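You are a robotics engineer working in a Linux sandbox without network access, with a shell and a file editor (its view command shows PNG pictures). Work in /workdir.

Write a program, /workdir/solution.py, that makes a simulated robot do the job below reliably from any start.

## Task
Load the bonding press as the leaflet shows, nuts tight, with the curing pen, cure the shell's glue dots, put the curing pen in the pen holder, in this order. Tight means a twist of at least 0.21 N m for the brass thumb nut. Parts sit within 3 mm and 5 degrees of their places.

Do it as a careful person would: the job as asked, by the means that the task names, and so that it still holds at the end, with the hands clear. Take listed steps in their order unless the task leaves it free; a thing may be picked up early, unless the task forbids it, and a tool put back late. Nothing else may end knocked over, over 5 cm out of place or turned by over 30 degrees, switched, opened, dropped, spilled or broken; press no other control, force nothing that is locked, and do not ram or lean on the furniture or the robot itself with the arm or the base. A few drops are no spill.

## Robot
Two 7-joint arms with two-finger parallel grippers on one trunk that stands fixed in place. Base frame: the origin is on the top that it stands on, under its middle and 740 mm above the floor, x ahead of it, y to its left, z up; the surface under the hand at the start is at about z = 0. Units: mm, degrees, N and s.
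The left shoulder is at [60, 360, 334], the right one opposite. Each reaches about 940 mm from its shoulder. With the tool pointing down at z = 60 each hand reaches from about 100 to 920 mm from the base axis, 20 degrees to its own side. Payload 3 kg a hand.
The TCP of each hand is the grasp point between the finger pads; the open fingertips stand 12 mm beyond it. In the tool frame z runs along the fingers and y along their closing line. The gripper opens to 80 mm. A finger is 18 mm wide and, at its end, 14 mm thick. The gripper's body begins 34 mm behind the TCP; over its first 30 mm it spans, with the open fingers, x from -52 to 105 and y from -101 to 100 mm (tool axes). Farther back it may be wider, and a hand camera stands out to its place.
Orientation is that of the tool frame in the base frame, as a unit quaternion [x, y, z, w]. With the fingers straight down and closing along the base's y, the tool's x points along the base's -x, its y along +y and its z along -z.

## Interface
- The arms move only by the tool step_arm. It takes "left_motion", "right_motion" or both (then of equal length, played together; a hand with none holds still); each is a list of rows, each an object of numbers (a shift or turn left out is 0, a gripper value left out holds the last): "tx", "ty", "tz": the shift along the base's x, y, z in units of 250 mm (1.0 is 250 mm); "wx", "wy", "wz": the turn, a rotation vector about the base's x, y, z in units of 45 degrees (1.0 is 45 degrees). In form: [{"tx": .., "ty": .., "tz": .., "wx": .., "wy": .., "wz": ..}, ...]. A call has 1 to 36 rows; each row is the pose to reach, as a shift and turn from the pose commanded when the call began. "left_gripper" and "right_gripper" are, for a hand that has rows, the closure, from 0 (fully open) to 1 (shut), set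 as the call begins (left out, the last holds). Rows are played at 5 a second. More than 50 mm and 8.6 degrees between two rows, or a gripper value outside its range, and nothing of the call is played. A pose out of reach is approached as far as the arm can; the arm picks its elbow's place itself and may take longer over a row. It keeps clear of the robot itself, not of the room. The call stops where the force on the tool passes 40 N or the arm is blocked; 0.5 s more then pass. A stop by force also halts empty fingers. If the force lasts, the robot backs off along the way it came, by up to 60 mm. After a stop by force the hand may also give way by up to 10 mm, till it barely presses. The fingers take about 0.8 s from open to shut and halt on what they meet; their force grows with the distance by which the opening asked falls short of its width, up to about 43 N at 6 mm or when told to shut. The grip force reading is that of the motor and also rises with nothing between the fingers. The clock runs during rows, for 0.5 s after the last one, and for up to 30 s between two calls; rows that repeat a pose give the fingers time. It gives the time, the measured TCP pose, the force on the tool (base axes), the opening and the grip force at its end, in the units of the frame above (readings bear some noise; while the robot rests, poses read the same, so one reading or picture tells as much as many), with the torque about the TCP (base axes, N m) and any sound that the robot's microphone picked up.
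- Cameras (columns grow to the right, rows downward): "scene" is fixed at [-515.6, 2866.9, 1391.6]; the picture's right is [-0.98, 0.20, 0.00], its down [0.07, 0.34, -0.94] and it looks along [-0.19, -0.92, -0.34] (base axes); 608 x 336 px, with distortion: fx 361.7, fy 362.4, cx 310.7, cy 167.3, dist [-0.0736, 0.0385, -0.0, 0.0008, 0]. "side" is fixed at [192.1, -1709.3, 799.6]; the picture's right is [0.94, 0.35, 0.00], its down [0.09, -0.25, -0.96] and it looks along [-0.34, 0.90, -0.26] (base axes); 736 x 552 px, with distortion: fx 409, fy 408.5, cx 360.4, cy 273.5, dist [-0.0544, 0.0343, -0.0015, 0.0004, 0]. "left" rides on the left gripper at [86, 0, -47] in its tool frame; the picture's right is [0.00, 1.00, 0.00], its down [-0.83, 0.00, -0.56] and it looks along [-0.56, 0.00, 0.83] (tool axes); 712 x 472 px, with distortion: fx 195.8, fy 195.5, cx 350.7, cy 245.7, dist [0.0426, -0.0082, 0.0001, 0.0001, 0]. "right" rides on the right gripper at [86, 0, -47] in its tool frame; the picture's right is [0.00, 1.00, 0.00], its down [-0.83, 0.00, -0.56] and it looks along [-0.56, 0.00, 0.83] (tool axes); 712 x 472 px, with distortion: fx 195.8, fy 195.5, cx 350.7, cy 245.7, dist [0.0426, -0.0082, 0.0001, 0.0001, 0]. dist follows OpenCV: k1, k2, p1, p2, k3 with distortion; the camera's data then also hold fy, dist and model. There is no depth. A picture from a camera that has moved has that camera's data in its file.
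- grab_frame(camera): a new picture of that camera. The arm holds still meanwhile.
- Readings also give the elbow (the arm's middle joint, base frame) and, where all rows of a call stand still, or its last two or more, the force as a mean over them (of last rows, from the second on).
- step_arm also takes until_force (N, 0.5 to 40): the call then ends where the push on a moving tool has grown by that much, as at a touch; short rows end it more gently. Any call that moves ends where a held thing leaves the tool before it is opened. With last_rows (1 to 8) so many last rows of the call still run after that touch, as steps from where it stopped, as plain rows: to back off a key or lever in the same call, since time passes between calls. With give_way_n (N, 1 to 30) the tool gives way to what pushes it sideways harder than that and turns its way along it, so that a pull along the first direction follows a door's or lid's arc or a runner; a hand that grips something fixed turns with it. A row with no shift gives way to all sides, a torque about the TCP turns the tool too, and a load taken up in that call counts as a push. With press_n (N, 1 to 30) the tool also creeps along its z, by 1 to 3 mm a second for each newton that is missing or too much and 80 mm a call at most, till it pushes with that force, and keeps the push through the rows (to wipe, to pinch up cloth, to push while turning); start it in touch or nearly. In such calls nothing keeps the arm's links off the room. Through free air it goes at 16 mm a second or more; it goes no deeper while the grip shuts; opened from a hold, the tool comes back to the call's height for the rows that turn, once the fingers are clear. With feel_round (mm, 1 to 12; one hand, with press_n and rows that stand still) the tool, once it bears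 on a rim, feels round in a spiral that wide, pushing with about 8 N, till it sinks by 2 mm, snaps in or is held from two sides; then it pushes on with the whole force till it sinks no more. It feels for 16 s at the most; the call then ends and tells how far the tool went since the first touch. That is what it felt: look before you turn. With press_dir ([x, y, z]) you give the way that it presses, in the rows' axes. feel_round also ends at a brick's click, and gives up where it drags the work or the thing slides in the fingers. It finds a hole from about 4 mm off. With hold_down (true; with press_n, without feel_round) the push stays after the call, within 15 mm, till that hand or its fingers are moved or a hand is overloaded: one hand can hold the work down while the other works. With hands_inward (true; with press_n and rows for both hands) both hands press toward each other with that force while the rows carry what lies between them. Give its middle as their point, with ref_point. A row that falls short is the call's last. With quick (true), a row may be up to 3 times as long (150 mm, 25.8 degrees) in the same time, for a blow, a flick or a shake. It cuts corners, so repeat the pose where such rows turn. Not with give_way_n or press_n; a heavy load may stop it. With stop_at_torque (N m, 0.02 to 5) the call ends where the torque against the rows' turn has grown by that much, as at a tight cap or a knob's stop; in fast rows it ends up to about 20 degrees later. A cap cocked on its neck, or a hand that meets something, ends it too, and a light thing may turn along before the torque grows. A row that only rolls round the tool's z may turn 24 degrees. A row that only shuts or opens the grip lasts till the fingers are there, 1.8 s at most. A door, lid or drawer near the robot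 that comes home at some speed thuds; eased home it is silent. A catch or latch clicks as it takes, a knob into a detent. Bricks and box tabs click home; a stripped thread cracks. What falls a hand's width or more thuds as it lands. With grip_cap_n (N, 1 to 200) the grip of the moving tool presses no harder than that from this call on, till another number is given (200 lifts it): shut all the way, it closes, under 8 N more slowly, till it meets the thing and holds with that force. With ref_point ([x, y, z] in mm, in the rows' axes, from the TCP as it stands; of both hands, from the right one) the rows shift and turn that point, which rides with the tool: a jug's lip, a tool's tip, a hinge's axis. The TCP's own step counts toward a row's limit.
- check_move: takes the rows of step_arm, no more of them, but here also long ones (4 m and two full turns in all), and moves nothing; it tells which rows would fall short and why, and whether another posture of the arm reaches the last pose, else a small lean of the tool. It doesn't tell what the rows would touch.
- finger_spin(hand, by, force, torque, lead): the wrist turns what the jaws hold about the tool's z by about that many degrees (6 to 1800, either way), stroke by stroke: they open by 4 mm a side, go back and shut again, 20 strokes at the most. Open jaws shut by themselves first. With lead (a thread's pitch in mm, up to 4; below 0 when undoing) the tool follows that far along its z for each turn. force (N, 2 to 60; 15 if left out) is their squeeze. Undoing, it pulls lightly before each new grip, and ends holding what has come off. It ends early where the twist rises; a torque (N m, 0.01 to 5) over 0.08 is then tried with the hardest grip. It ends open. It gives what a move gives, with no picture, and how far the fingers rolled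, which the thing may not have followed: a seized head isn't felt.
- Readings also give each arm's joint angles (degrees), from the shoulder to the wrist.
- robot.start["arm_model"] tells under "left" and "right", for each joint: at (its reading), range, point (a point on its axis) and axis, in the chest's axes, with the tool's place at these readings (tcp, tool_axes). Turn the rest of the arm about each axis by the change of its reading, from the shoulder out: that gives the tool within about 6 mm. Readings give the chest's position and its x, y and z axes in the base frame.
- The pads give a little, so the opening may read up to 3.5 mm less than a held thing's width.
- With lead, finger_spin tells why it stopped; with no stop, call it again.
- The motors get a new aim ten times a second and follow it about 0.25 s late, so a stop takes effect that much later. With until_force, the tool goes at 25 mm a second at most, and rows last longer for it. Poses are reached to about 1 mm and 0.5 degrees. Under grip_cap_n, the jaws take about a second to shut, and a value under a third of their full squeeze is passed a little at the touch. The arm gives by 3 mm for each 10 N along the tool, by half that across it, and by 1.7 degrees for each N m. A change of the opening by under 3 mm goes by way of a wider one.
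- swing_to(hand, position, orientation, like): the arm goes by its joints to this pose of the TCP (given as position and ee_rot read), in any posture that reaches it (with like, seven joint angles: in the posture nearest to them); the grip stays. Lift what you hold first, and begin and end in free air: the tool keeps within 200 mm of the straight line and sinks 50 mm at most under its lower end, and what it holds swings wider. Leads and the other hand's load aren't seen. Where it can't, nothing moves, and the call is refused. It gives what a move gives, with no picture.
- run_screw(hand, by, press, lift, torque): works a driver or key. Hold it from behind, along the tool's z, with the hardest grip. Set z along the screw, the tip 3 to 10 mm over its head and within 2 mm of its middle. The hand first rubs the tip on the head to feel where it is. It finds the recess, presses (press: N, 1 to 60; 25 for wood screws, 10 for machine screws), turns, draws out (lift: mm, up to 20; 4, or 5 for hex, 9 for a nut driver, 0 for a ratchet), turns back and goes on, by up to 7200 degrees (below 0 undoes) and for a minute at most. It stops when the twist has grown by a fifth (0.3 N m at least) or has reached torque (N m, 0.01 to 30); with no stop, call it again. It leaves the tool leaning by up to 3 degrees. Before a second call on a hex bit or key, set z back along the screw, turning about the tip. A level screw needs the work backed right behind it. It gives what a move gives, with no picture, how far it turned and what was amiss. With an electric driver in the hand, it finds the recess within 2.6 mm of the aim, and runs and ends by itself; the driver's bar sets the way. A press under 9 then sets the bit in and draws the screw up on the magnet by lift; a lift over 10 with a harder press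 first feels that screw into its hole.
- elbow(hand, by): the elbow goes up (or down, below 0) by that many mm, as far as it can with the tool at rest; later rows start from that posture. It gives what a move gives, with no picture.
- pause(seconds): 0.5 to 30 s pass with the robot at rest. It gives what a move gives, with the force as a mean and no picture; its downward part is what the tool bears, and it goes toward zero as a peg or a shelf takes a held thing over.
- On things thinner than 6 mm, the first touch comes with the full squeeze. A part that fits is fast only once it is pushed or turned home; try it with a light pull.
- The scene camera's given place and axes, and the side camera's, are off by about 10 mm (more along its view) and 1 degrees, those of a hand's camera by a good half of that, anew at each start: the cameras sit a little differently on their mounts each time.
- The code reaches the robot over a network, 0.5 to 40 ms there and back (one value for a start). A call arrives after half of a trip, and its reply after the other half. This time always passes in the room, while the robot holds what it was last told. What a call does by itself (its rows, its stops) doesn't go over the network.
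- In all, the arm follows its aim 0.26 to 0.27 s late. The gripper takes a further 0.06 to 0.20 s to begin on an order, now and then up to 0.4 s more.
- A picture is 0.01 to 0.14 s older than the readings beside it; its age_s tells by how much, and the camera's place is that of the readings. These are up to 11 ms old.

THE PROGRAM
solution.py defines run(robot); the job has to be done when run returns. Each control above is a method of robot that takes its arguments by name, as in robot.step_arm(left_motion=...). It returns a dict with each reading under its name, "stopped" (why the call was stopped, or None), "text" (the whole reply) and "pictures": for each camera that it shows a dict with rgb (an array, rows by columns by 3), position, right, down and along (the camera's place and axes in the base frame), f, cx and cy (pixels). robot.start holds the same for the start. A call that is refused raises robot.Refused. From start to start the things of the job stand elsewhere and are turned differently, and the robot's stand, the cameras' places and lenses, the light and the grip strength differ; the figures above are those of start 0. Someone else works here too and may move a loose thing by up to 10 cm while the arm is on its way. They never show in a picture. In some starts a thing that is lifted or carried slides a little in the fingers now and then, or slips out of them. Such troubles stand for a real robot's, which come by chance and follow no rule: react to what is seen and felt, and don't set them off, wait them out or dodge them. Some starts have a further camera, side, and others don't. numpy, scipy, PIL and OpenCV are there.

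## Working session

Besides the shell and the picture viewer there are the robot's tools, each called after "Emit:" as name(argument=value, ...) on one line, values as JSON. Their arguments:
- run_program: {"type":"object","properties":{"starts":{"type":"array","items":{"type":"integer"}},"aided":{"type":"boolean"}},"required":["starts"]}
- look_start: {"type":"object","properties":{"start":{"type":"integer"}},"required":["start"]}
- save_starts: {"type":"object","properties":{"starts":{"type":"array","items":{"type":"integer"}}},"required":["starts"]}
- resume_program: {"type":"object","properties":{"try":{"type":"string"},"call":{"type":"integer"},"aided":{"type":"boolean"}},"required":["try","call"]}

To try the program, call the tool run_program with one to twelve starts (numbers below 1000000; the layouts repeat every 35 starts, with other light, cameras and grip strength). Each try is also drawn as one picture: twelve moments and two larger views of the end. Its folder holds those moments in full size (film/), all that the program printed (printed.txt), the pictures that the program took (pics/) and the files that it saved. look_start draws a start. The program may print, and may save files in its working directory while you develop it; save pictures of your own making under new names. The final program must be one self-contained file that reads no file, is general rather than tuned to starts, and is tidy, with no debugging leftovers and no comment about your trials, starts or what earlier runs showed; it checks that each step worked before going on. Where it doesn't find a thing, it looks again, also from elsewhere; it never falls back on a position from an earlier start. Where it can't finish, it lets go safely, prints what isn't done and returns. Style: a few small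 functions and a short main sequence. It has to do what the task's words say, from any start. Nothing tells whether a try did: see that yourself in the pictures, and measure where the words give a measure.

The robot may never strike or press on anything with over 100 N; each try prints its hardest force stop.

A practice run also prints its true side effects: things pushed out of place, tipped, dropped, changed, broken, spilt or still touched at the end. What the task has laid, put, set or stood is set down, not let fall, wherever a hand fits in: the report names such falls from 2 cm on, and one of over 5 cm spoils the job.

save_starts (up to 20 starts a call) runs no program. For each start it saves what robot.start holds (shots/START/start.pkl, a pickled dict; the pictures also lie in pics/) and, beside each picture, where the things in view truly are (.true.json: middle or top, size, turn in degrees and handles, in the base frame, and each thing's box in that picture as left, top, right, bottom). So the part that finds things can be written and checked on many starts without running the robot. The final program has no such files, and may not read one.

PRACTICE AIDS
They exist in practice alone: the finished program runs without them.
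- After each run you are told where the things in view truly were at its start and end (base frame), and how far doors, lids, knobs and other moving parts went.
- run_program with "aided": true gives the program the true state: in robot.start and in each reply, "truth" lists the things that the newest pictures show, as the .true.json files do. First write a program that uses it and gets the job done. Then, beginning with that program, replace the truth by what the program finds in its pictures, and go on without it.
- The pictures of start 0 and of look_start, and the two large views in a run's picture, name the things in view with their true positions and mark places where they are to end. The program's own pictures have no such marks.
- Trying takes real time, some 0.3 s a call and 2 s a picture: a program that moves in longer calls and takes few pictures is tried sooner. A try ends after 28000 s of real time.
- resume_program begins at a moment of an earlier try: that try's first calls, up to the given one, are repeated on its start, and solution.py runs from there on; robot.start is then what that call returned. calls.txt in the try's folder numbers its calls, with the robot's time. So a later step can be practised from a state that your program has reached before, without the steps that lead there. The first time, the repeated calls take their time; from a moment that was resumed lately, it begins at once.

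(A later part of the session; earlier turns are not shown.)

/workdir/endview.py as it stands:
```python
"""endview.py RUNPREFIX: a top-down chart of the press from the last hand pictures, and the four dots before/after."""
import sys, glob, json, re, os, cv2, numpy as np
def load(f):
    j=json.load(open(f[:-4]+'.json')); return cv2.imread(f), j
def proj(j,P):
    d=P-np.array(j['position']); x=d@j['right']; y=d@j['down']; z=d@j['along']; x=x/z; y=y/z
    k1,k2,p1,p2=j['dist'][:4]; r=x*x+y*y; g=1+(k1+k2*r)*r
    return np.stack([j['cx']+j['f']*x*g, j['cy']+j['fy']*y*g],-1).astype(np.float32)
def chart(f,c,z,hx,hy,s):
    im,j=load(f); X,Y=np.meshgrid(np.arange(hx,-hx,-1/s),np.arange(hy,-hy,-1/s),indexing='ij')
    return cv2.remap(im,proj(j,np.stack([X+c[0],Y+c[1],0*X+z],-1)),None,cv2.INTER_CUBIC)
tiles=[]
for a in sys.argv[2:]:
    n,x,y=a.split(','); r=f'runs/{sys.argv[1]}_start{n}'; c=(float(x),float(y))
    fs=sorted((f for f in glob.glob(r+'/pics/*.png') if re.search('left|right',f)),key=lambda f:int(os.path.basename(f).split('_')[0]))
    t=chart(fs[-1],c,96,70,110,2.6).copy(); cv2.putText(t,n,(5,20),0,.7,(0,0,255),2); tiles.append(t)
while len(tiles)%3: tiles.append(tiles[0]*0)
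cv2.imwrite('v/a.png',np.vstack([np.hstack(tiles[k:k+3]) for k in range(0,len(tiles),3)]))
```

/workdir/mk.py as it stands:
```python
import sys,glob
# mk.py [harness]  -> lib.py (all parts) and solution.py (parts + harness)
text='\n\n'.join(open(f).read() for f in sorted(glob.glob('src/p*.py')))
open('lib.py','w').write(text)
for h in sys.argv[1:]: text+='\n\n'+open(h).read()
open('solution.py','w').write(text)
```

```bash
cd /workdir && ls -la final_064.py solution.py && cp final_064.py solution.py && wc -l solution.py && ls runs 2>/dev/null | tail -5; ls
```

```text
-rw-r--r-- 1 agent agent  95719 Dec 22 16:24 final_064.py
-rw-r--r-- 1 agent agent 102784 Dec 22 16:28 solution.py
1859 solution.py
064_start181
064_start182
065_start144
065_start149
065_start170
__pycache__
base.py
cache
cal.pkl
cam.py
corr_r0.npy
dev.py
ed.py
endview.py
feas.pkl
final_064.py
h_brute.py
h_collect.py
h_drop.py
h_dry.py
h_flip.py
h_log.py
h_miss.py
h_multi.py
h_p19.py
h_probe.py
h_slip.py
h_t.py
lg
lg2
lib.py
log.txt
mk.py
mont.py
old
pics
res.py
runs
seq.py
shots
solution.py
src
src_bak1
src_bak10
src_bak11
src_bak2
src_bak3
src_bak4
src_bak5
src_bak6
src_bak7
src_bak8
src_bak9
start0
states
t_19.py
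t_att.py
t_c.py
t_chk.py
t_close.py
t_disp.py
t_dot.py
t_dot2.py
t_feas.py
t_hold.py
t_inhand.py
t_lean.py
t_lp.py
t_lp2.py
t_ly.py
t_ly2.py
t_ly3.py
t_mem.py
t_pale.py
t_pin.py
t_pin2.py
t_pin3.py
t_pin4.py
t_pin5.py
t_press.py
t_shot.py
t_sl.py
t_stock.py
t_sv.out
t_sv.py
t_touch.py
t_why.py
t_wide.py
tab.py
todo
v
```

```bash
cd /workdir && cat src/p6_job.py
```

```text
# ---------------------------------------------------------------- the job

def place(worker, hand, seat):
    """Sets a held thing into its place and looks whether it sits there."""
    worker.set_down(hand, seat)
    if not sits_in(measure_at(seat, [hand.look()]), seat):
        worker.find_again(seat)
    if any(gap(seat.p, empty.p) < 1 for empty in worker.bench.seats(seat.kind)):
        raise Trouble(f'the {seat.kind.name} does not sit in its place')


def lift_off_glass(worker):
    """Sets the glass aside again, since a pin that goes in beside it could tip it up."""
    for glass in worker.bench.placed(GLASS):
        glass.placed, glass.checked = False, True
        worker.move_aside(glass, GLASS, HOLDS[GLASS])


def load(worker, kind):
    """Fills the places of a kind, after that of any pin that has come out."""
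    while seats := worker.bench.seats(PIN) or worker.bench.seats(kind):
        if kind is GLASS:
            lift_off_glass(worker)
        grip = worker.pick_for(seats)
        place(worker, grip.hand, grip.goal)
        if grip.goal.kind in (SHELL, GLASS, PLATE):
            worker.check_pins()


def spin(worker, hand, nut, by, **limit):
    """Turns the nut that is between the fingers, lets go and sees how far down it is. Tells what stopped it, if anything."""
    hand.call(hand.robot.finger_spin, hand=hand.name, by=min(by, 1260), lead=PITCH, force=SPIN_GRIP, **limit)
    stopped = hand.stopped or ''
    worker.let_go(hand, hand.width)
    hand.unwind()
    places = [at_height(nut.p, z) for z in (NUT_SEAT, 102, STUD_START)]
    p, _, score = best_fit(NUT.edges, places, [nut.rot], [hand.look()], RISE, 1.)
    if score < NUT.sure / 2:
        p, _, score = best_fit(NUT.edges, places, [nut.rot], worker.views_of(nut.p, 130, (0, 70), STANCES[::-1]), RISE, 1.)
    if score < NUT.sure / 2:
        worker.find_again(nut)
        raise Trouble('a thumb nut is not on its stud')
    nut.p = p
    return stopped


def grip_nut(worker, nut):
    """Takes hold of a nut on its stud."""
    grip = worker.choose(nut, [nut], HOLDS[NUT])
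    if not grip:
        raise GiveUp('no hand can get at a thumb nut')
    worker.fly(grip.hand, grip.take.shifted(40 * UP), grip.hold.wide)
    if not worker.close_on(grip.hand, grip.take.at_height(max(grip.take.p[2], NUT_SEAT + 15.5)), grip.hold):
        raise Trouble('the fingers did not get hold of a thumb nut')
    return grip.hand


def withstands(worker, nut, twist):
    """Turns a nut on slowly with the hardest grip, and tells whether the twist rises that high."""
    hand = grip_nut(worker, nut)
    hand.step([{}] * 3)
    borne = hand.reply[hand.name + '_torque'][2]
    hand.step(hand.rows([hand.pose._replace(yaw=hand.pose.yaw - 2.5 * k) for k in range(1, 29)]),
              stop_at_torque=max(twist - borne, .05))
    firm = 'torque' in (hand.stopped or '')
    worker.let_go(hand, HOLDS[NUT][0].narrow)
    return firm


def is_tight(worker, nut):
    return withstands(worker, nut, TWIST) or withstands(worker, nut, LEAST_TWIST)


def start_nuts(worker):
    while seats := worker.bench.seats(NUT):
        grip = worker.pick_for(seats)
        worker.carry(grip.hand, grip.goal)
        worker.bench.things.append(grip.goal)
        spin(worker, grip.hand, grip.goal, 1080)


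def tighten_nuts(worker):
    """Runs both nuts down to just above the plate, so that it stays level, and then tightens them in turn."""
    start_nuts(worker)
    first, second = worker.bench.placed(NUT)
    for nut in second, first:
        for _ in range(3):
            if nut.p[2] < NUT_SEAT + .6 or spin(worker, grip_nut(worker, nut), nut, (nut.p[2] - NUT_SEAT) / PITCH * 360):
                break
    for _ in range(5):
        for nut in first, second:
            spin(worker, grip_nut(worker, nut), nut, 720, torque=TWIST)
        if is_tight(worker, first) and is_tight(worker, second):
            break
    else:
        raise GiveUp('a thumb nut does not get tight')
    if max(first.p[2], second.p[2]) > NUT_SEAT + 4:
        raise GiveUp('a thumb nut is stuck above the plate')


def redness(view, p):
    """How red a glue dot's hole in the plate looks, on its floor and on its wall."""
    p, _, _ = fit(EYELET, at_height(p, NUT_SEAT), turn(0), [view], SHIFT, 1.)
    points = p + np.multiply.outer((0, 1.5, 3, 6.2, 6.7), [heading(a) for a in range(0, 360, 10)])
    return np.log(view.sample(np.float32(view.rgb), points).mean(1)).mean(0) @ [1, -.5, -.5]


def is_pale(worker, dot):
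    """Tells whether a glue dot looks less red than at the first look. It may lie in the shade, so it is seen from two sides."""
    p = worker.bench.press.point([*dot, SHELL_RIM])
    if not worker.amber[dot]:
        worker.amber[dot] = worker.views_of(p, 125, (0, 80), STRAIGHT_DOWN)
        if not worker.amber[dot]:
            raise Trouble('a glue dot is not in sight')
        return False
    return any(redness(worker.look_from(view.hand, view.pose), p) < redness(view, p) - .012 for view in worker.amber[dot])


def shine_on(worker, hand, spot):
    """Holds the pen's tip over a glue dot."""
    worker.bring_over(hand, spot)
    worker.check_hold(hand)
    pose = pose_for(hand.held, spot, hand.pose.yaw)
    hand.follow([pose], speed=8, until_force=4)
    hand.settle(pose)
    hand.call(worker.robot.pause, seconds=4.5)
    hand.follow([pose.shifted(35 * UP)], speed=15)


def cure(worker):
    """Cures the dots that are still amber and puts the pen back, till all of them are pale."""
    for _ in range(4):
        load(worker, PEN)
        for dot in list(worker.amber):
            if is_pale(worker, dot):
                del worker.amber[dot]
        if not worker.amber:
            return
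        spots = [Thing(PEN, worker.bench.press.point([*dot, NUT_SEAT + 10]), turn(0)) for dot in worker.amber]
        spots.sort(key=lambda spot: -abs(spot.p[1]) + spot.p[0])  # the one next to an arm's base decides the grip
        hand = worker.pick_for(spots[:1]).hand
        for spot in spots:
            shine_on(worker, hand, spot)
        place(worker, hand, worker.bench.seats(PEN)[0])
    raise GiveUp('a glue dot still looks amber')


STEPS = [('finding the press and the parts', Worker.get_bearings),
         *((f'loading the {kind.name}' + 's' * (kind is PIN), load, kind) for kind in (PIN, SHELL, DISPLAY, GLASS, PLATE)),
         ('tightening the nuts', tighten_nuts),
         ('curing the glue dots and putting the pen back', cure)]


def retry(worker, step, *arguments):
    for _ in range(25):
        try:
            worker.recover()
            return step(worker, *arguments)
        except Trouble as trouble:
            print('Trying again:', trouble)
    raise GiveUp('it kept going wrong')


def run(robot):
    worker = Worker(robot)
    for number, (_, *step) in enumerate(STEPS):
        try:
            retry(worker, *step)
        except GiveUp as reason:
            print(f'Stopped, since {reason}. Not done:', ', '.join(name for name, *_ in STEPS[number:]))
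            break
    worker.finish()
```

```bash
cd /workdir && python endview.py 064 174,275,50 175,275,50 176,275,50 177,275,-50 178,275,-50 179,175,50 180,275,50 181,275,50 182,275,-50; cat lg2; head -c 6000 runs/065_start144/printed.txt; ls runs/065_start144 | head; cat h_miss.py
```

```text
#!/bin/bash
# lg2 run t0 t1 [width]
./lg $1 . 400 | awk -v a=$2 -v b=$3 '$1>=a && $1<=b' | grep -v -- '-> \[\] \|dark_patches\|^ *[0-9]* *-> \[<\|!! \(move_aside\|bring_out\|take\)\| bring_out\|-> True $\|-> False $' | sed 's/\(left\|right\) hand out of reach, approached as far as the arm can: //; s/(1 is at the shoulder)//; s/the arm would meet/meets/; s/ and 0.0 degrees//; s/  */ /g; s/\[ /[/g; s/row [0-9, ]* (row/(row/' | awk '{k=$0; sub(/^ *[0-9]+ /,"",k); k=substr(k,1,22); if (k!=last) print; last=k}' | cut -c1-${4:-190}
Trying again: faked
Trying again: the glass slipped out of the fingers
Trying again: the glass slipped out of the fingers
Trying again: the glass slipped out of the fingers
Trying again: the glass slipped out of the fingers
Trying again: the glass slipped out of the fingers
Trying again: the glass slipped out of the fingers
Trying again: the glass slipped out of the fingers
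calls.txt
film
film.png
log.txt
pics
pics.pkl
printed.txt
prof.txt
solution.py
# ---- leaves one pin out till the glass is on
FAKED = [0]
_pf, _cp = Worker.pick_for, Worker.check_pins
def pick_for(w, goals):
    if goals[0].kind is PIN and len(goals) == 1 and not FAKED[0]:
        FAKED[0] = 1; w.bench.things.append(goals[0]); raise Trouble('faked')
    return _pf(w, goals)
def check_pins(w):
    if w.bench.placed(GLASS): _cp(w)
Worker.pick_for, Worker.check_pins = pick_for, check_pins
STEPS = STEPS[:5]
```

View /workdir/v/a.png

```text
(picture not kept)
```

```bash
cd /workdir && cat src/p5*.py
```

```text
# ---------------------------------------------------------------- handling things

# How a hand stands to look at a place, by merit: its lean, and the slope at which the camera looks ahead.
STANCES = (25, -.2), (45, -.2), (10, .25), (0, .6), (0, 1.)
ASLANT = (0, .6), (0, 1.), (10, .25)
STRAIGHT_DOWN = (10, 0), (25, 0), (45, 0), (0, 0)


def lies_flat(thing):
    return thing.tilt < 4


def can_go_straight(thing):
    """Whether one grip can take a thing to its seat. A plate that has fallen on the press may lie askew."""
    return thing.kind.is_ready and lies_flat(thing) and not (thing.kind is PLATE and is_on_press(thing))


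class Worker:
    """Both hands, and what they know of the bench."""

    def __init__(self, robot):
        self.robot = robot
        self.hands = [Hand(robot, 'left'), Hand(robot, 'right')]
        self.bench = None
        self.failed = []  # the poses at which the fingers did not get hold of a thing
        self.awkward = []  # things as they lay where no hand could take them on from
        self.slid = []  # from where, and on what bearing, things were slid
        self.ways = {}  # the ways to poses that the robot has been asked about
        self.bumps = 0  # how often a hand has met something on its way
        self.amber = dict.fromkeys(DOTS)  # the glue dots that are still to be cured, each with the first views of it

    # Getting about

    def allows(self, hand, poses):
        """Asks the robot whether the arm can follow the poses without meeting itself."""
        if any(pose.is_near(other) for pose, other in product(poses, hand.unreached)):
            return False
        self.clear_way(hand)
        poses = poses if len(poses) <= 36 else [poses[int(k)] for k in np.linspace(0, len(poses) - 1, 36)]
        try:
            return 'every row is in reach' in self.robot.check_move(**{hand.name + '_motion': hand.rows(poses)})['text']
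        except self.robot.Refused:
            return False

    def clear_way(self, hand):
        for other in self.hands:
            if other is not hand and not other.parked:
                self.park(other)

    def park(self, hand):
        rest = hand.unpolar(60 * hand.side, 560, 380, 45 * hand.side, 0)
        for _ in range(3):
            if hand.follow(self.way(hand, rest) or [hand.pose.at_height(380)]):
                break
            hand.follow([hand.pose._replace(lean=hand.pose.lean / 3).shifted(20 * UP)])  # more upright, the arm has more room
        if hand.p[2] > HIGH:
            hand.swing_to(rest, AT_REST)
        if hand.error(rest) > 15:
            raise Trouble(f'the {hand.name} hand could not get out of the way')
        hand.parked = True

    def way(self, hand, pose, opening=None):
        """A clear way to a pose; once a hand has met something unknown, as high a one as the arm can take."""
        if self.bench is None:
            return hand.arc(hand.pose, pose)
        plan = partial(route, hand, hand.pose, pose, Room(self.bench), max(opening or 0, hand.width), hand.held)
        for lowest in (HIGH, 200) if self.bumps and min(map(hand.elbow_room, (hand.pose, pose))) > 0 else ():
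            if (path := plan(lowest)) and self.allows(hand, path):
                return path
        return plan()

    def fly(self, hand, pose, opening=None):
        self.clear_way(hand)
        path = self.way(hand, pose, opening)
        hand.parked = False
        if path and not hand.follow(path, rest=1, opening=opening) and 'arm near' not in hand.stopped:
            if hand.held:
                self.check_width(hand)
            self.bumps += 1
            if self.bumps > 4:
                raise GiveUp('something keeps being in the way')
        elif path and hand.error(pose) > 15:
            hand.unreached.append(pose)
        if hand.error(pose) > 15:
            raise Trouble(f'the {hand.name} hand could not get to {pose.p.round()}')

    # Looking

    def look_from(self, hand, pose):
        with suppress(Trouble):  # a picture from short of that pose does as well
            self.fly(hand, pose, 80)
        return hand.look()

    def view_of(self, hand, p, height, swing=0, stances=STANCES):
        """A picture of a place from that far above it, the hand swung round by about so much; None if out of reach."""
        room = Room(self.bench)
        for (lean, slope), extra in product(stances, (0, 25, -25, 55, -55)):
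            pose = Pose(p, bearing(p - hand.base) + swing + extra, lean)
            pose = pose.shifted(height * (UP - slope * heading(pose.yaw)) - pose.rot.apply(CAMERA))
            if hand.slack(pose) > 0 and room(pose, 80) >= 8 and room.shows(p, pose):
                path = route(hand, hand.pose, pose, room, 80)
                if path and self.allows(hand, path):
                    return self.look_from(hand, pose)
        return None

    def views_of(self, p, height, swings, stances=STANCES):
        """Pictures of a place from several sides, by the hand that is at work if it can."""
        views = []
        for hand in sorted(self.hands, key=lambda hand: gap(p, hand.base) + 300 * hand.parked):
            views += [view for swing in swings[len(views):] if (view := self.view_of(hand, p, height, swing, stances))]
        return views

    def survey(self, stations):
        """Pictures of the whole bench from above."""
        views = []
        for hand in self.hands:
            for azimuth, radius, lean in stations:
                views.append(self.look_from(hand, hand.unpolar(azimuth * hand.side, radius, HIGH, 45 * hand.side, lean)))
            if hand.white is None:
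                hand.white = bench_colour([view for view in views if view.hand is hand])
        return views

    def get_bearings(self):
        """Finds the press, calibrates both cameras on it, and finds everything else."""
        for hand in self.hands:
            hand.follow([hand.pose.at_height(max(hand.p[2], HIGH))])
        views = self.survey(STATIONS)
        p, yaw = find_press(views)
        self.bench = Bench(Thing(PRESS, p, turn(yaw)), self.hands)
        self.bench.low += 130  # nothing else is known yet, so keep above the height of the pen
        close = []
        for hand in self.hands[::-1]:
            close += [view for height, swing, first in ((300, 0, 0), (230, -70, 2), (160, 0, 2), (230, 70, 2))
                      if (view := self.view_of(hand, p + UP * DECK, height, swing, STANCES[first:] + STANCES[:first]))]
        p, yaw = calibrate(close + over(views, p), p, yaw)
        self.bench = Bench(Thing(PRESS, p, turn(yaw)), self.hands)
        if not self.bench.take_stock(views):
            views += self.survey(OTHER_STATIONS)
            self.bench = Bench(self.bench.press, self.hands)
            self.bench.take_stock(views)
        if not self.bench.pen_home:
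            raise Trouble('the curing pen is not in sight')
        for kind in SEATS:
            for _ in SEATS[kind][len(self.bench.loose(kind)):]:
                self.find(kind, views, [self.bench.top])

    def find(self, kind, views, charts):
        """Looks closely at what may be a thing of a kind. Where it is one, notes how it lies."""
        guesses = self.bench.spot(kind, views, charts, 2, .6)[:3] + self.bench.dark_patches(kind, views, charts[0])
        for guess in distinct(guesses, 20):
            p = min((at_height(guess.p, chart.level) for chart in charts), key=lambda p: abs(p[2] - guess.p[2]))
            self.bench.things.append(guess)
            close = self.views_of(p, 150, (40, -40)) + self.views_of(p, 110, (40, -40), ASLANT)
            self.bench.things.remove(guess)
            reach = 30 + .6 * guess.kind.solids[0][2]
            things = self.bench.spot(kind, close or views, [Chart(p, (reach, reach), 2)], 1, .9)
            again = measure(guess.kind, p, guess.yaw, close or views)
            if guess.score > 1.4 * guess.kind.sure and again.score > .6 * guess.kind.sure and not (kind is PIN and p[2]):
                things.append(again)
            if things:
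                self.bench.things.append(replace(max(things, key=merit), checked=True))
                return

    def check_seats(self, kind):
        """Looks whether a thing has come to sit in a place that was empty. One that is a little off is pushed home."""
        for _ in range(4):
            seats = self.bench.seats(kind)
            views = self.views_of(np.mean([seat.p for seat in seats], 0), 200 if kind is PEN else 170, (0, 60, -60))
            thing, seat = max(((measure_at(seat, views), seat) for seat in seats), key=lambda pair: pair[0].score)
            if sits_in(thing, seat):
                self.bench.things.append(seat)
                return
            if kind is GLASS:  # it may lean on the pins, too far off for that fit
                thing = max([thing] + [measure(kind, seat.point([0, y, 0]), seat.yaw, views) for y in (-14, 14)], key=merit)
            if not (is_nearly_in(thing, seat) and self.nudge(thing, seat)):
                return

    def check_pins(self):
        """Looks after any pin that no longer stands in its hole."""
        views = self.views_of(self.bench.press.point([0, 0, DECK]), 190, (0,), STRAIGHT_DOWN)
        for pin in self.bench.placed(PIN):
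            if has_come_out(pin, views):
                self.find_again(pin)

    def find_near(self, kind, p, reach=170):
        """Looks for a thing round where it was: in its place, on the bench and on the press."""
        if any(gap(p, seat.p) < 60 for seat in self.bench.seats(kind)):
            self.check_seats(kind)
        if self.bench.lacks(kind):
            views, chart = self.views_of(at_height(p, 0), 270, (0, 60, -60)), Chart(at_height(p, 0), (reach, reach), 2)
            if kind is GLASS and views:
                self.bench.note_racks(views, chart)
            self.find(kind, views, [chart] + self.bench.levels(kind))

    def find_again(self, thing, shift=0):
        self.bench.things.remove(thing)
        self.find_near(thing.kind.upright, thing.p + shift)

    def loose(self, kind):
        """The things of a kind that lie about; looks over the whole bench again if none is known."""
        for stations in OTHER_STATIONS, STATIONS:
            if not self.bench.loose(kind):
                self.find(kind, self.survey(stations), [self.bench.top] + self.bench.levels(kind))
        if not self.bench.loose(kind):
            raise GiveUp(f'no {kind.name} is to be found')
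        return self.bench.loose(kind)

    def recheck(self, thing, view):
        """Measures a thing afresh. If it is gone from its place, looks for it and reports the trouble."""
        kind = thing.kind
        p, rot, score = fit(kind.edges, thing.p, thing.rot, [view], kind.moves, 1.)
        if score > kind.sure and gap(p, thing.p) < 3.5:
            thing.p, thing.rot = p, rot
        elif not (thing.checked and score > kind.sure / 3):
            self.find_again(thing)
            raise Trouble(f'the {kind.name} is not where it was')
        thing.checked = False

    # Taking and setting down

    def way_in(self, hand, pose, opening, room, onward=()):
        """The way down to a pose if the robot says that it can go there, and on from there; else None."""
        key = hand, *np.round([*hand.joints, *pose.p, pose.yaw, pose.lean, opening])
        if key not in self.ways:
            there = route(hand, hand.pose, hover(hand, room, pose, opening), room, opening)
            there = there and there + [pose.shifted(30 * UP), pose]
            self.ways[key] = there if there and self.allows(hand, there) else None
        there = self.ways[key]
        return there if there and (not onward or self.allows(hand, there + onward)) else None

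    def has_failed(self, pose):
        return sum(gap(pose.p, other.p) < 4 and abs(wrap(pose.yaw - other.yaw, 180)) < 25 for other in self.failed) > 1

    def choose(self, thing, goals, holds):
        """The best grip that the robot says it can make, or None."""
        room, refusals = Room(self.bench, [thing]), Counter()
        for _, grip in grips(self.hands, thing, goals, holds, room):
            hand, hold, _, take, put, goal = grip
            taking, putting = (hand, round(take.yaw), take.lean), (hand, round(put.yaw), round(put.lean), goal)
            if refusals[taking] or refusals[putting] > 1 or refusals[hand] > 60 or self.has_failed(take):
                continue
            if not (there := self.way_in(hand, take, hold.wide, room)):
                refusals.update([taking, hand])
                continue
            lifted, over = take.shifted(thing.kind.drop * UP), put.shifted(goal.kind.drop * UP)
            onward = route(hand, lifted, over, room, hold.width, hold.load(thing, take))
            if onward and self.allows(hand, there + [lifted] + onward + [put]):
                return grip
            refusals.update([putting, hand])
        return None

    def aim(self, hand, goal):
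        """The best pose in which the hand can bring what it holds to the goal, or None."""
        for end, planned in (hand.grip.goal, hand.grip.put), (hand.grip.thing, hand.grip.take):
            if goal.kind is end.kind and np.linalg.norm(goal.p - end.p) < 3:
                return pose_for(hand.held, goal, planned.yaw)
        options = puts(hand, hand.held, goal, hand.grip.hold.narrow, Room(self.bench))
        for _, pose in sorted(options, key=lambda option: option[0] + abs(wrap(option[1].yaw - hand.pose.yaw)) / 10):
            path = self.way(hand, pose.shifted(goal.kind.drop * UP))
            if path and self.allows(hand, path + [pose]):
                return pose
        return None

    def bring_over(self, hand, goal):
        if not (pose := self.aim(hand, goal)):
            raise Trouble(f'the {hand.name} hand cannot bring the {goal.kind.name} there')
        if hand.error(pose.at_height(hand.p[2])) > 3:
            self.fly(hand, pose.shifted(goal.kind.drop * UP))

    def close_on(self, hand, pose, hold):
        """Lowers the open fingers round a thing and shuts them; False, with the hand clear again, if they miss it."""
        hand.follow([pose.shifted(30 * UP), pose.shifted(22 * UP)], speed=25)
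        hand.settle(pose.shifted(22 * UP))
        if hand.follow([pose.shifted(1.5 * UP)], speed=5, until_force=6) and hand.settle(pose):
            hand.set_opening(0)
            if -3.5 < hand.width - hold.width < 1.5:
                return True
        self.let_go(hand, hold.wide)
        self.failed.append(pose)
        return False

    def take(self, grip):
        """Looks once more, grips the thing and lifts it."""
        hand, hold, thing, planned = grip[:4]
        self.fly(hand, hover(hand, Room(self.bench, [thing]), planned, hold.wide), hold.wide)
        yaw = thing.yaw
        if thing.kind.edges:
            self.recheck(thing, hand.look())
        pose = hold.pose(thing, planned.yaw + wrap(thing.yaw - yaw, 180) * bool(hold.turns), planned.lean)
        if not self.close_on(hand, pose, hold):
            self.find_again(thing)
            raise Trouble(f'the fingers did not get hold of the {thing.kind.name}')
        hand.held, hand.grip = hold.load(thing, hand.pose), grip
        self.bench.things.remove(thing)
        hand.follow([pose.shifted(thing.kind.drop * UP)], speed=8)
        self.check_width(hand)

    def let_go(self, hand, opening):
        if not hand.set_opening(opening):
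            raise Trouble(f'the fingers of the {hand.name} hand did not open')
        hand.held = None
        hand.follow([hand.pose.shifted(12 * UP)], speed=6)
        hand.follow([hand.pose.shifted(45 * UP)], speed=25)

    def has_lost(self, hand):
        return hand.width < hand.grip.hold.width - 4.5 or 'left the' in (hand.stopped or '')

    def check_width(self, hand):
        if self.has_lost(hand):
            raise Trouble(f'the {hand.held.kind.name} slipped out of the fingers')

    def check_hold(self, hand):
        """Measures how far a held thing has slid down in the fingers."""
        self.check_width(hand)
        load, kind = hand.held.out_of(hand), hand.held.kind
        if not kind.then:
            places = [load.p - slip * UP for slip in (0, 4, 8)]
            p, _, score = best_fit(IN_HAND.get(kind, kind.edges), places, [load.rot], [hand.look()], RISE, 1.)
            if score > kind.sure / 2 and abs(p[2] - load.p[2]) > 1.3:
                hand.held = replace(load, p=p).within(hand)

    def is_down(self, hand, goal):
        def low_enough():
            return hand.held.out_of(hand).taken_as(goal.kind).p[2] < goal.p[2] + goal.kind.play

        self.check_width(hand)
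        if not low_enough():
            self.check_hold(hand)
        return low_enough()

    def lower(self, hand, goal):
        """Lowers a held thing till it bears. Where it sticks, presses; where it lands on a rim, feels for the way in."""
        self.check_hold(hand)
        pose = pose_for(hand.held, goal, hand.pose.yaw)
        start = pose.shifted((goal.kind.entry if goal.placed else 8) * UP)
        hand.follow([start], speed=12)
        hand.settle(start, .35)
        end = pose.at_height(max(pose.p[2] - 6, RIM_CLEAR if goal.kind is DISPLAY and goal.placed else 0))
        hand.follow([end], speed=2.5, until_force=4)
        for options in [{'press_n': 7}, {'press_n': 10, 'feel_round': 4}][:1 + goal.placed]:
            if self.is_down(hand, goal):
                return True
            hand.step([{}] * 6, press_dir=[0, 0, -1], **options)
        return self.is_down(hand, goal) or not goal.placed

    def carry(self, hand, goal):
        """Takes a held thing to its goal and lowers it there."""
        self.bring_over(hand, goal)
        height = hand.p[2]
        for _ in range(2):
            if self.lower(hand, goal):
                return
            hand.follow([hand.pose.at_height(height)], speed=10)
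        raise Trouble(f'the {goal.kind.name} would not go into its place')

    def set_down(self, hand, goal):
        self.carry(hand, goal)
        self.let_go(hand, hand.grip.hold.narrow)
        self.bench.things.append(goal)

    def put_back(self, hand):
        """Sets a held thing down on the bench, where it came from if that can be; the pen goes into its holder."""
        origin = hand.grip.thing
        goals = self.bench.seats(PEN) if origin.kind.upright is PEN else [] if is_on_press(origin) else [origin]
        goals += free_spots(self.bench, origin, origin.kind)
        self.set_down(hand, next((goal for goal in goals if self.aim(hand, goal)), origin))

    def slide(self, thing, shift):
        """Bears on a thing with the fingertips and slides it; False where no hand can."""
        room = Room(self.bench, [thing])
        for hand, opening, pose in islice(touches(self.hands, thing, shift, room), 200):
            if self.way_in(hand, pose, opening, room, [pose.shifted(shift / 2), pose.shifted(shift)]):
                self.fly(hand, hover(hand, room, pose, opening), opening)
                if not thing.placed:
                    self.recheck(thing, hand.look())
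                hand.follow([pose.shifted(30 * UP), pose.shifted(22 * UP)], speed=25)
                hand.settle(pose.shifted(22 * UP), 1.)
                hand.follow([pose.shifted(-12 * UP)], speed=3, until_force=2)
                steps = int(np.linalg.norm(shift) / 4) + 1
                for count in np.diff([*range(0, steps, 33), steps]):
                    path = [hand.pose.shifted(shift * max(k, 0) / steps) for k in range(-2, count + 1)]
                    hand.step(hand.rows(path), press_n=11, press_dir=[0, 0, -1])
                hand.follow([hand.pose.shifted(40 * UP)], speed=12)
                return True
        return False

    def nudge(self, thing, seat):
        """Brings home a thing that is a little off its place: the pen by its top, others under the fingertips."""
        shift = at_height(seat.p - thing.p, 0)
        if thing.kind is not PEN:
            return self.slide(replace(thing, placed=True), shift + heading(bearing(shift)))
        if grip := self.choose(replace(thing, rot=turn(bearing(shift))), [seat], [HOLDS[PEN][0]._replace(turns=(0, 180))]):
            self.fly(grip.hand, grip.take.shifted(40 * UP), grip.hold.wide)
            if self.close_on(grip.hand, grip.take, grip.hold):
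                grip.hand.follow([grip.take.shifted(shift)], speed=3, rest=2)
                self.let_go(grip.hand, grip.hold.wide)
        return bool(grip)

    def stopovers(self, thing, kind, holds):
        """Places where a thing can be set down as a kind and easily be taken on from, the best first."""
        room, prices = Room(self.bench, [thing]), {}
        spots = [spot for spot in free_spots(self.bench, thing, kind)
                 if not any(other.kind is kind and gap(other.p, spot.p) < 30 for other in self.awkward)]
        for spot in dict.fromkeys(grip.goal for _, grip in grips(self.hands, thing, spots, holds, room)):
            goals = self.bench.seats(kind.upright) if kind.is_ready else turned_about(kind.then, spot.p)
            goals += self.bench.placed(PIN) * (kind is LYING_PIN)
            prices |= {spot: price for price, _ in grips(self.hands, spot, goals, HOLDS[kind], room)[:1]}
            if len(prices) > 11:
                break
        return sorted(prices, key=prices.get)

    def move_aside(self, thing, kind, holds):
        """Sets a thing down on a stopover, as its own kind or rolled over into the next; False where no hand can."""
        if not (grip := lies_flat(thing) and self.choose(thing, self.stopovers(thing, kind, holds), holds)):
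            return False
        self.take(grip)
        self.set_down(grip.hand, grip.goal)
        grip.goal.checked = bool(kind.then)
        if kind is not thing.kind and kind.edges:
            self.find_again(grip.goal)
        return True

    def slide_out(self, thing):
        """Slides a thing that can't topple to where it can be gripped, on a way not yet tried; False where no hand can."""
        room = Room(self.bench, [thing])
        options = slides(self.bench, self.hands, thing) if thing.kind.solids[0][4] < 20 else []
        tried = [way for p, way in self.slid if gap(p, thing.p) < 8]
        options = sorted(options, key=lambda option: sum(abs(wrap(bearing(option[0]) - way)) < 40 for way in tried))
        for share, (shift, ways) in product((1, .5), options[:40]):
            if any(self.way_in(hand, pose, hold.wide, room) for _, hand, hold, pose in ways) and self.slide(thing, share * shift):
                self.slid.append((thing.p, bearing(shift)))
                self.find_again(thing, .7 * share * shift)
                return True
        return False

    def bring_out(self, thing):
        """Rolls a fallen thing over, or moves a thing to where it is more easily taken; False where no hand can."""
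        kind = thing.kind
        if not kind.is_ready and self.move_aside(thing, kind.then, HOLDS[kind]):
            return True
        self.awkward.append(thing)
        if self.move_aside(thing, kind, all_holds(kind)) or self.slide_out(thing):
            return True
        if kind is GLASS and not lies_flat(thing) and thing.tilt < 15:  # gripped as if it lay level with its lower edge
            lower = min(thing.point([0, y, 0])[2] for y in (29, -29))
            thing.p, thing.rot, thing.checked = at_height(thing.p, lower), turn(thing.yaw), True
            return self.move_aside(thing, kind, HOLDS[kind])
        return False

    def swap_for(self, thing, hole):
        """For a fallen pin that can't be brought to a hole: a grip that moves another pin there, out of one that it can reach."""
        if thing.kind is not LYING_PIN or thing in self.awkward or len(self.awkward) > 30:
            return None
        self.awkward.append(thing)
        seated = self.bench.placed(PIN)
        self.bench.things.append(hole)
        later = self.choose(thing, seated, HOLDS[LYING_PIN])
        self.bench.things.remove(hole)
        if later:
            later.goal.checked = True
        return later and self.choose(later.goal, [hole], HOLDS[PIN])

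    def pick_for(self, goals):
        """Takes up a thing of the goals' kind, in a grip that will do for one of them."""
        kind, stuck = goals[0].kind, 0
        for _ in range(10):
            self.ways.clear()
            if self.bench.lacks(kind) and not self.bench.loose(kind):
                self.check_seats(kind)
            if kind is not PEN and len(self.bench.seats(kind)) < len(goals):
                raise Trouble(f'the {kind.name} turned up in its place')
            for thing in sorted(self.loose(kind), key=lambda thing: (thing.kind is kind, gap(thing.p, self.bench.press.p))):
                if grip := (can_go_straight(thing) and self.choose(thing, goals, HOLDS[thing.kind])
                            or self.swap_for(thing, goals[0])):
                    self.take(grip)
                    return grip
                if self.bring_out(thing):
                    break
            else:
                if not any(map(self.bring_out, in_the_way(self.bench, self.hands, thing))):
                    if (stuck := stuck + 1) > 2:
                        break
                    self.find_again(thing)
        raise GiveUp(f'no hand can get at the {kind.name}')

    def recover(self):
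        """Puts back what a hand still holds, or looks for what it has lost."""
        for hand in self.hands:
            if hand.held and self.has_lost(hand):
                kind, p, hand.held = hand.held.kind.upright, hand.p, None
                hand.follow([hand.pose.shifted(40 * UP)], speed=15)
                known = len(self.bench.things)
                self.find_near(kind, p)
                for thing in self.bench.things[known:]:  # what has fallen into its place is taken up and set down properly
                    thing.placed = thing.placed and not self.choose(thing, [thing], HOLDS[kind])
            elif hand.held:
                self.put_back(hand)
                self.find_again(self.bench.things[-1])

    def finish(self):
        """Lets go of anything that is still held, and takes the hands out of the way."""
        for hand in self.hands:
            with suppress(Trouble, GiveUp):
                if hand.held and not self.has_lost(hand):
                    self.put_back(hand)
            with suppress(Trouble):
                if hand.held:
                    hand.follow([hand.pose.at_height(0)], speed=5, until_force=3)
                    self.let_go(hand, hand.grip.hold.narrow)
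                if not hand.parked:
                    self.park(hand)
```

```bash
cd /workdir && ./lg2 065_start144 0 9000 170 | grep -n -i 'glass\|Trouble\|!!' | head -70; tail -3 runs/065_start144/calls.txt
```

```text
33: 238 !! load faked
92: 705 load glass
93: 705 choose <glass [360.1 333.8 13.8] y104.2 t0.9 s0.59 m0.62> [<glass [175.1 49.6 77. ] y90.0>] []
95: 709 -> <glass [360.4 334.1 13.8] y104.6 t0.9 s0.59 m0.62>TRUE[360.0, 335.0, 16.0] y-75.0 t0 z[14.0, 18.0]
98: 724 !! load the glass slipped out of the fingers
99: 726 find_near glass [289.3 244. 142.3]
100: 778 -> KNOWN glass<glass [361.7 341.6 14.1] y104.2 s0.61 m0.00> TRUE ((362.0, 342.0, 16.0), -76.0, 0, (14.0, 18.0))
101: 778 load glass
102: 778 choose <glass [361.7 341.6 14.1] y104.2 s0.61 m0.00> [<glass [175.1 49.6 77. ] y90.0>] []
104: 798 -> <glass [361.9 341.2 14.1] y104.2 s0.61 m0.00>TRUE[362.0, 342.0, 16.0] y-76.0 t0 z[14.0, 18.0]
109: 825 -> <glass [175.9 50.3 77. ] y90.0 s0.32 m0.00> off [0.8 0.8 0. ] TRUE[176.0, 51.0, 79.0] y-90.0 t0 z[77.0, 81.0]
114: 839 move_aside <glass [175.1 49.6 77. ] y90.0> glass []
115: 839 choose <glass [175.1 49.6 77. ] y90.0> [<glass [410. -490.4 0. ] y30.0>] []
117: 843 -> <glass [175.7 50.1 77. ] y90.4>TRUE[176.0, 51.0, 79.0] y-90.0 t0 z[77.0, 81.0]
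121: 862 !! load the glass slipped out of the fingers
122: 863 find_near glass [419.5 -466.8 191.7]
123: 895 -> KNOWN glass<glass [423.8 -462.7 0.5] y33.5 t0.5 s0.34 m0.49> TRUE ((424.0, -462.0, 2.0), -146.0, 0, (0.0, 4.0))
124: 895 load glass
134: 934 choose <glass [423.8 -462.7 0.5] y33.5 t0.5 s0.34 m0.49> [<glass [175.1 49.6 77. ] y90.0>] []
136: 940 -> <glass [423.6 -462.7 0.5] y33.7 t0.5 s0.34 m0.49>TRUE[424.0, -462.0, 2.0] y-146.0 t0 z[0.0, 4.0]
139: 953 !! load the glass slipped out of the fingers
140: 954 find_near glass [422.5 -462.9 135.2]
141: 988 -> KNOWN glass<glass [425.2 -462.8 0.8] y32.2 s0.35 m0.48> TRUE ((425.0, -463.0, 2.0), -148.0, 0, (0.0, 4.0))
142: 988 load glass
143: 988 choose <glass [425.2 -462.8 0.8] y32.2 s0.35 m0.48> [<glass [175.1 49.6 77. ] y90.0>] []
145: 994 -> <glass [425. -462.6 0.8] y32.3 s0.35 m0.48>TRUE[425.0, -463.0, 2.0] y-148.0 t0 z[0.0, 4.0]
149: 1011 !! load the glass slipped out of the fingers
150: 1012 find_near glass [431.9 -214. 191.6]
151: 1058 -> KNOWN glass<glass [397.5 -215. 11.8] y100.4 t16.2 s0.48 m0.00> TRUE ((398.0, -215.0, 13.0), -80.0, 16, (0.0, 27.0))
152: 1058 load glass
153: 1058 move_aside <glass [397.5 -215. 11.8] y100.4 t16.2 s0.48 m0.00> glass []
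154: 1058 slide <glass [397.5 -215. 11.8] y100.4 t16.2 s0.48 m0.00> [-96.6 25.9 0. ]
155: 1066 -> <glass [398. -215.4 11.8] y99.9 t16.2 s0.48 m0.00>TRUE[398.0, -215.0, 13.0] y-80.0 t16 z[0.0, 27.0]
157: 1079 find_near glass [330.4 -197.3 11.8]
158: 1122 -> KNOWN glass<glass [305.2 -192. 0.6] y96.2 t0.4 s0.34 m0.47> TRUE ((305.0, -192.0, 2.0), -84.0, 0, (0.0, 4.0))
159: 1122 choose <glass [305.2 -192. 0.6] y96.2 t0.4 s0.34 m0.47> [<glass [175.1 49.6 77. ] y90.0>] []
161: 1141 -> <glass [305.2 -191.6 0.6] y96.2 t0.4 s0.34 m0.47>TRUE[305.0, -192.0, 2.0] y-84.0 t0 z[0.0, 4.0]
164: 1157 !! load the glass slipped out of the fingers
165: 1158 find_near glass [197.9 -1.2 143.5]
166: 1166 -> <glass [179.2 34.2 77. ] y89.1 s0.01 m0.00> off [4.1 -15.4 0. ] TRUE[259.0, -113.0, 15.0] y-75.0 t14 z[0.0, 30.0]
167: 1190 -> KNOWN glass<glass [259. -113.2 13.5] y105.3 t14.0 s0.50 m0.00> TRUE ((259.0, -113.0, 15.0), -75.0, 14, (0.0, 30.0))
168: 1190 load glass
169: 1190 move_aside <glass [259. -113.2 13.5] y105.3 t14.0 s0.50 m0.00> glass []
170: 1190 slide <glass [259. -113.2 13.5] y105.3 t14.0 s0.50 m0.00> [50. -86.6 0. ]
171: 1194 -> <glass [259.1 -113.1 13.5] y105.4 t14.0 s0.50 m0.00>TRUE[259.0, -113.0, 15.0] y-75.0 t14 z[0.0, 30.0]
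174: 1202 find_near glass [294.1 -173.7 13.5]
175: 1228 -> KNOWN glass<glass [268.8 -125.8 -0.5] y83.8 t1.0 s0.27 m0.67> TRUE ((270.0, -124.0, 12.0), -96.0, 20, (0.0, 23.0))
176: 1228 choose <glass [268.8 -125.8 -0.5] y83.8 t1.0 s0.27 m0.67> [<glass [175.1 49.6 77. ] y90.0>] []
177: 1228 move_aside <glass [268.8 -125.8 -0.5] y83.8 t1.0 s0.27 m0.67> glass []
178: 1228 choose <glass [268.8 -125.8 -0.5] y83.8 t1.0 s0.27 m0.67> [] []
179: 1228 slide <glass [268.8 -125.8 -0.5] y83.8 t1.0 s0.27 m0.67> [60.6 -35. 0. ]
180: 1233 -> <glass [267.9 -126.1 -0.5] y84.5 t1.0 s0.27 m0.67>TRUE[270.0, -124.0, 12.0] y-96.0 t20 z[0.0, 23.0]
182: 1244 find_near glass [310.3 -150.6 -0.5]
183: 1270 -> KNOWN glass<glass [325.5 -154.9 0.6] y76.9 s0.45 m0.45> TRUE ((326.0, -155.0, 2.0), -103.0, 0, (0.0, 4.0))
184: 1270 choose <glass [325.5 -154.9 0.6] y76.9 s0.45 m0.45> [<glass [175.1 49.6 77. ] y90.0>] []
186: 1290 -> <glass [325.5 -155.4 0.6] y77.5 s0.45 m0.45>TRUE[326.0, -155.0, 2.0] y-103.0 t0 z[0.0, 4.0]
189: 1306 !! load the glass slipped out of the fingers
190: 1307 find_near glass [302.1 -91.5 146.9]
191: 1333 -> KNOWN glass<glass [324.6 -155.5 0.5] y75.5 s0.34 m0.44> TRUE ((324.0, -155.0, 2.0), -104.0, 0, (0.0, 4.0))
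192: 1333 load glass
193: 1333 choose <glass [324.6 -155.5 0.5] y75.5 s0.34 m0.44> [<glass [175.1 49.6 77. ] y90.0>] []
195: 1337 -> <glass [324.9 -155.8 0.5] y75.7 s0.34 m0.44>TRUE[324.0, -155.0, 2.0] y-104.0 t0 z[0.0, 4.0]
198: 1354 !! load the glass slipped out of the fingers
199: 1355 find_near glass [222. 6.8 143.5]
200: 1375 -> KNOWN glass<glass [285.5 -1.6 0.8] y86.6 t0.4 s0.31 m0.42> TRUE ((286.0, -1.0, 2.0), -94.0, 180, (0.0, 4.0))
201: 1375 load glass
202: 1375 choose <glass [285.5 -1.6 0.8] y86.6 t0.4 s0.31 m0.42> [<glass [175.1 49.6 77. ] y90.0>] []
203: 1375 move_aside <glass [285.5 -1.6 0.8] y86.6 t0.4 s0.31 m0.42> glass []
204: 1375 choose <glass [285.5 -1.6 0.8] y86.6 t0.4 s0.31 m0.42> [] []
205: 1375 slide <glass [285.5 -1.6 0.8] y86.6 t0.4 s0.31 m0.42> [67.6 18.1 0. ]
2026 1456.0 s step_arm
2027 1457.6 s step_arm
2028 1459.3 s swing_to
```

```bash
cd /workdir && cat runs/064_start172/printed.txt; ls runs/064_start172 runs/064_start174; wc -l runs/064_start1*/calls.txt; for d in runs/064_start1*; do stat -c '%y %n' $d/calls.txt $d/solution.py; done; cat res.py | head -40
```

```text
Trying again: the locating pin is not where it was
Trying again: the left hand could not get to [ 239. -214.  118.]
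Trying again: the right hand could not get to [380. 260.  62.]
Trying again: the shell slipped out of the fingers
Trying again: the glass slipped out of the fingers
Stopped, since no hand can get at the locating pin. Not done: loading the pressure plate, tightening the nuts, curing the glue dots and putting the pen back
runs/064_start172:
calls.txt
film
film.png
pics
printed.txt
solution.py

runs/064_start174:
calls.txt
film
film.png
pics
printed.txt
solution.py
  1786 runs/064_start172/calls.txt
   899 runs/064_start174/calls.txt
   729 runs/064_start175/calls.txt
   657 runs/064_start176/calls.txt
   746 runs/064_start177/calls.txt
   650 runs/064_start178/calls.txt
   611 runs/064_start179/calls.txt
   606 runs/064_start180/calls.txt
  1106 runs/064_start181/calls.txt
   866 runs/064_start182/calls.txt
  8656 total
1970-01-01 00:00:00.000000000 +0000 runs/064_start172/calls.txt
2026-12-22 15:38:15.794832169 +0000 runs/064_start172/solution.py
1970-01-01 00:00:00.000000000 +0000 runs/064_start174/calls.txt
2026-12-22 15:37:43.137067245 +0000 runs/064_start174/solution.py
1970-01-01 00:00:00.000000000 +0000 runs/064_start175/calls.txt
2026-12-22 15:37:20.074444620 +0000 runs/064_start175/solution.py
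1970-01-01 00:00:00.000000000 +0000 runs/064_start176/calls.txt
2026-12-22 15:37:19.806969656 +0000 runs/064_start176/solution.py
1970-01-01 00:00:00.000000000 +0000 runs/064_start177/calls.txt
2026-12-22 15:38:15.402780121 +0000 runs/064_start177/solution.py
1970-01-01 00:00:00.000000000 +0000 runs/064_start178/calls.txt
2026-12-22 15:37:42.768641907 +0000 runs/064_start178/solution.py
1970-01-01 00:00:00.000000000 +0000 runs/064_start179/calls.txt
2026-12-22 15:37:42.078139618 +0000 runs/064_start179/solution.py
1970-01-01 00:00:00.000000000 +0000 runs/064_start180/calls.txt
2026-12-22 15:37:18.458628186 +0000 runs/064_start180/solution.py
1970-01-01 00:00:00.000000000 +0000 runs/064_start181/calls.txt
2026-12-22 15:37:41.625441245 +0000 runs/064_start181/solution.py
1970-01-01 00:00:00.000000000 +0000 runs/064_start182/calls.txt
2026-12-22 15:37:20.212697461 +0000 runs/064_start182/solution.py
# res.py RUN STEP [harness...]: builds solution.py to resume at that step, prints the call number
import sys,glob,re,os
d=glob.glob(f'/workdir/runs/{sys.argv[1]}*')[0]; n=int(sys.argv[2])
clock=float(re.search(rf'STATE {n} clock (\S+)',open(d+'/log.txt').read())[1])
calls=[l.split() for l in open(d+'/calls.txt') if l[0].isdigit()]
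c=min((c for c in calls if c[3] in('step_arm','finger_spin','pause')),key=lambda c:abs(float(c[1])-clock))
os.system('python mk.py h_log.py '+' '.join(sys.argv[3:])); open('solution.py','a').write(f'\nRESUME = {d!r}, {n}\n'); print(os.path.basename(d),clock,c)
```

```bash
cd /workdir; ./lg2 065_start144 1370 9000 190 | tail -50; cat runs/059_start144/printed.txt; diff <(cat runs/064_start174/solution.py) final_064.py && echo same-as-run-064
```

```text
 1375 -> KNOWN glass<glass [285.5 -1.6 0.8] y86.6 t0.4 s0.31 m0.42> TRUE ((286.0, -1.0, 2.0), -94.0, 180, (0.0, 4.0))
 1375 load glass
 1375 choose <glass [285.5 -1.6 0.8] y86.6 t0.4 s0.31 m0.42> [<glass [175.1 49.6 77. ] y90.0>] []
 1375 move_aside <glass [285.5 -1.6 0.8] y86.6 t0.4 s0.31 m0.42> glass []
 1375 choose <glass [285.5 -1.6 0.8] y86.6 t0.4 s0.31 m0.42> [] []
 1375 slide <glass [285.5 -1.6 0.8] y86.6 t0.4 s0.31 m0.42> [67.6 18.1 0. ]
 1379 -> <glass [285.8 -2.1 0.8] y86.3 t0.4 s0.31 m0.42>TRUE[286.0, -1.0, 2.0] y-94.0 t180 z[0.0, 4.0]
 1385 STOP r (292.0,2.9,19.0 y-4 l30) F [-0.1, 0.2, 1.0] 10 : 
 1391 find_near glass [333.1 10.6 0.8]
 1416 -> KNOWN glass<glass [352.6 18. 0.8] y86.4 t0.4 s0.32 m0.38> TRUE ((353.0, 18.0, 2.0), -94.0, 180, (0.0, 4.0))
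 1416 choose <glass [352.6 18. 0.8] y86.4 t0.4 s0.32 m0.38> [<glass [175.1 49.6 77. ] y90.0>] []
 1416 -> [r w76 (352.6,18.1,13.5 y86 l0)->(175.1,49.6,89.8 y90 l-0)] 
 1420 -> <glass [353. 17.6 0.8] y86.7 t0.4 s0.32 m0.38>TRUE[353.0, 18.0, 2.0] y-94.0 t180 z[0.0, 4.0]
 1434 -> width 57.0 force 43.6
 1436 -> #164 w57.0 held [0.6 0. 12.2] centre [178.1 49.6 114.2] TRUE[178.0, 50.0, 113.0] y-90.0 t180 z[111.0, 116.0]
 1443 STOP r (173.9,50.6,89.8 y90 l0) F [0.6, 0.2, 0.8] 6 : 
 1443 -> True (173.9,50.6,89.8 y90 l0) F[0.6, 0.2, 0.8]
 1446 -> <glass [174. 50.6 77. ] y90.2 s0.29 m0.00> off [-1.1 1. 0. ] TRUE[174.0, 51.0, 79.0] y-90.0 t180 z[77.0, 81.0]
 1446 check_pins
 1459 END 2689
same-as-run-064
```

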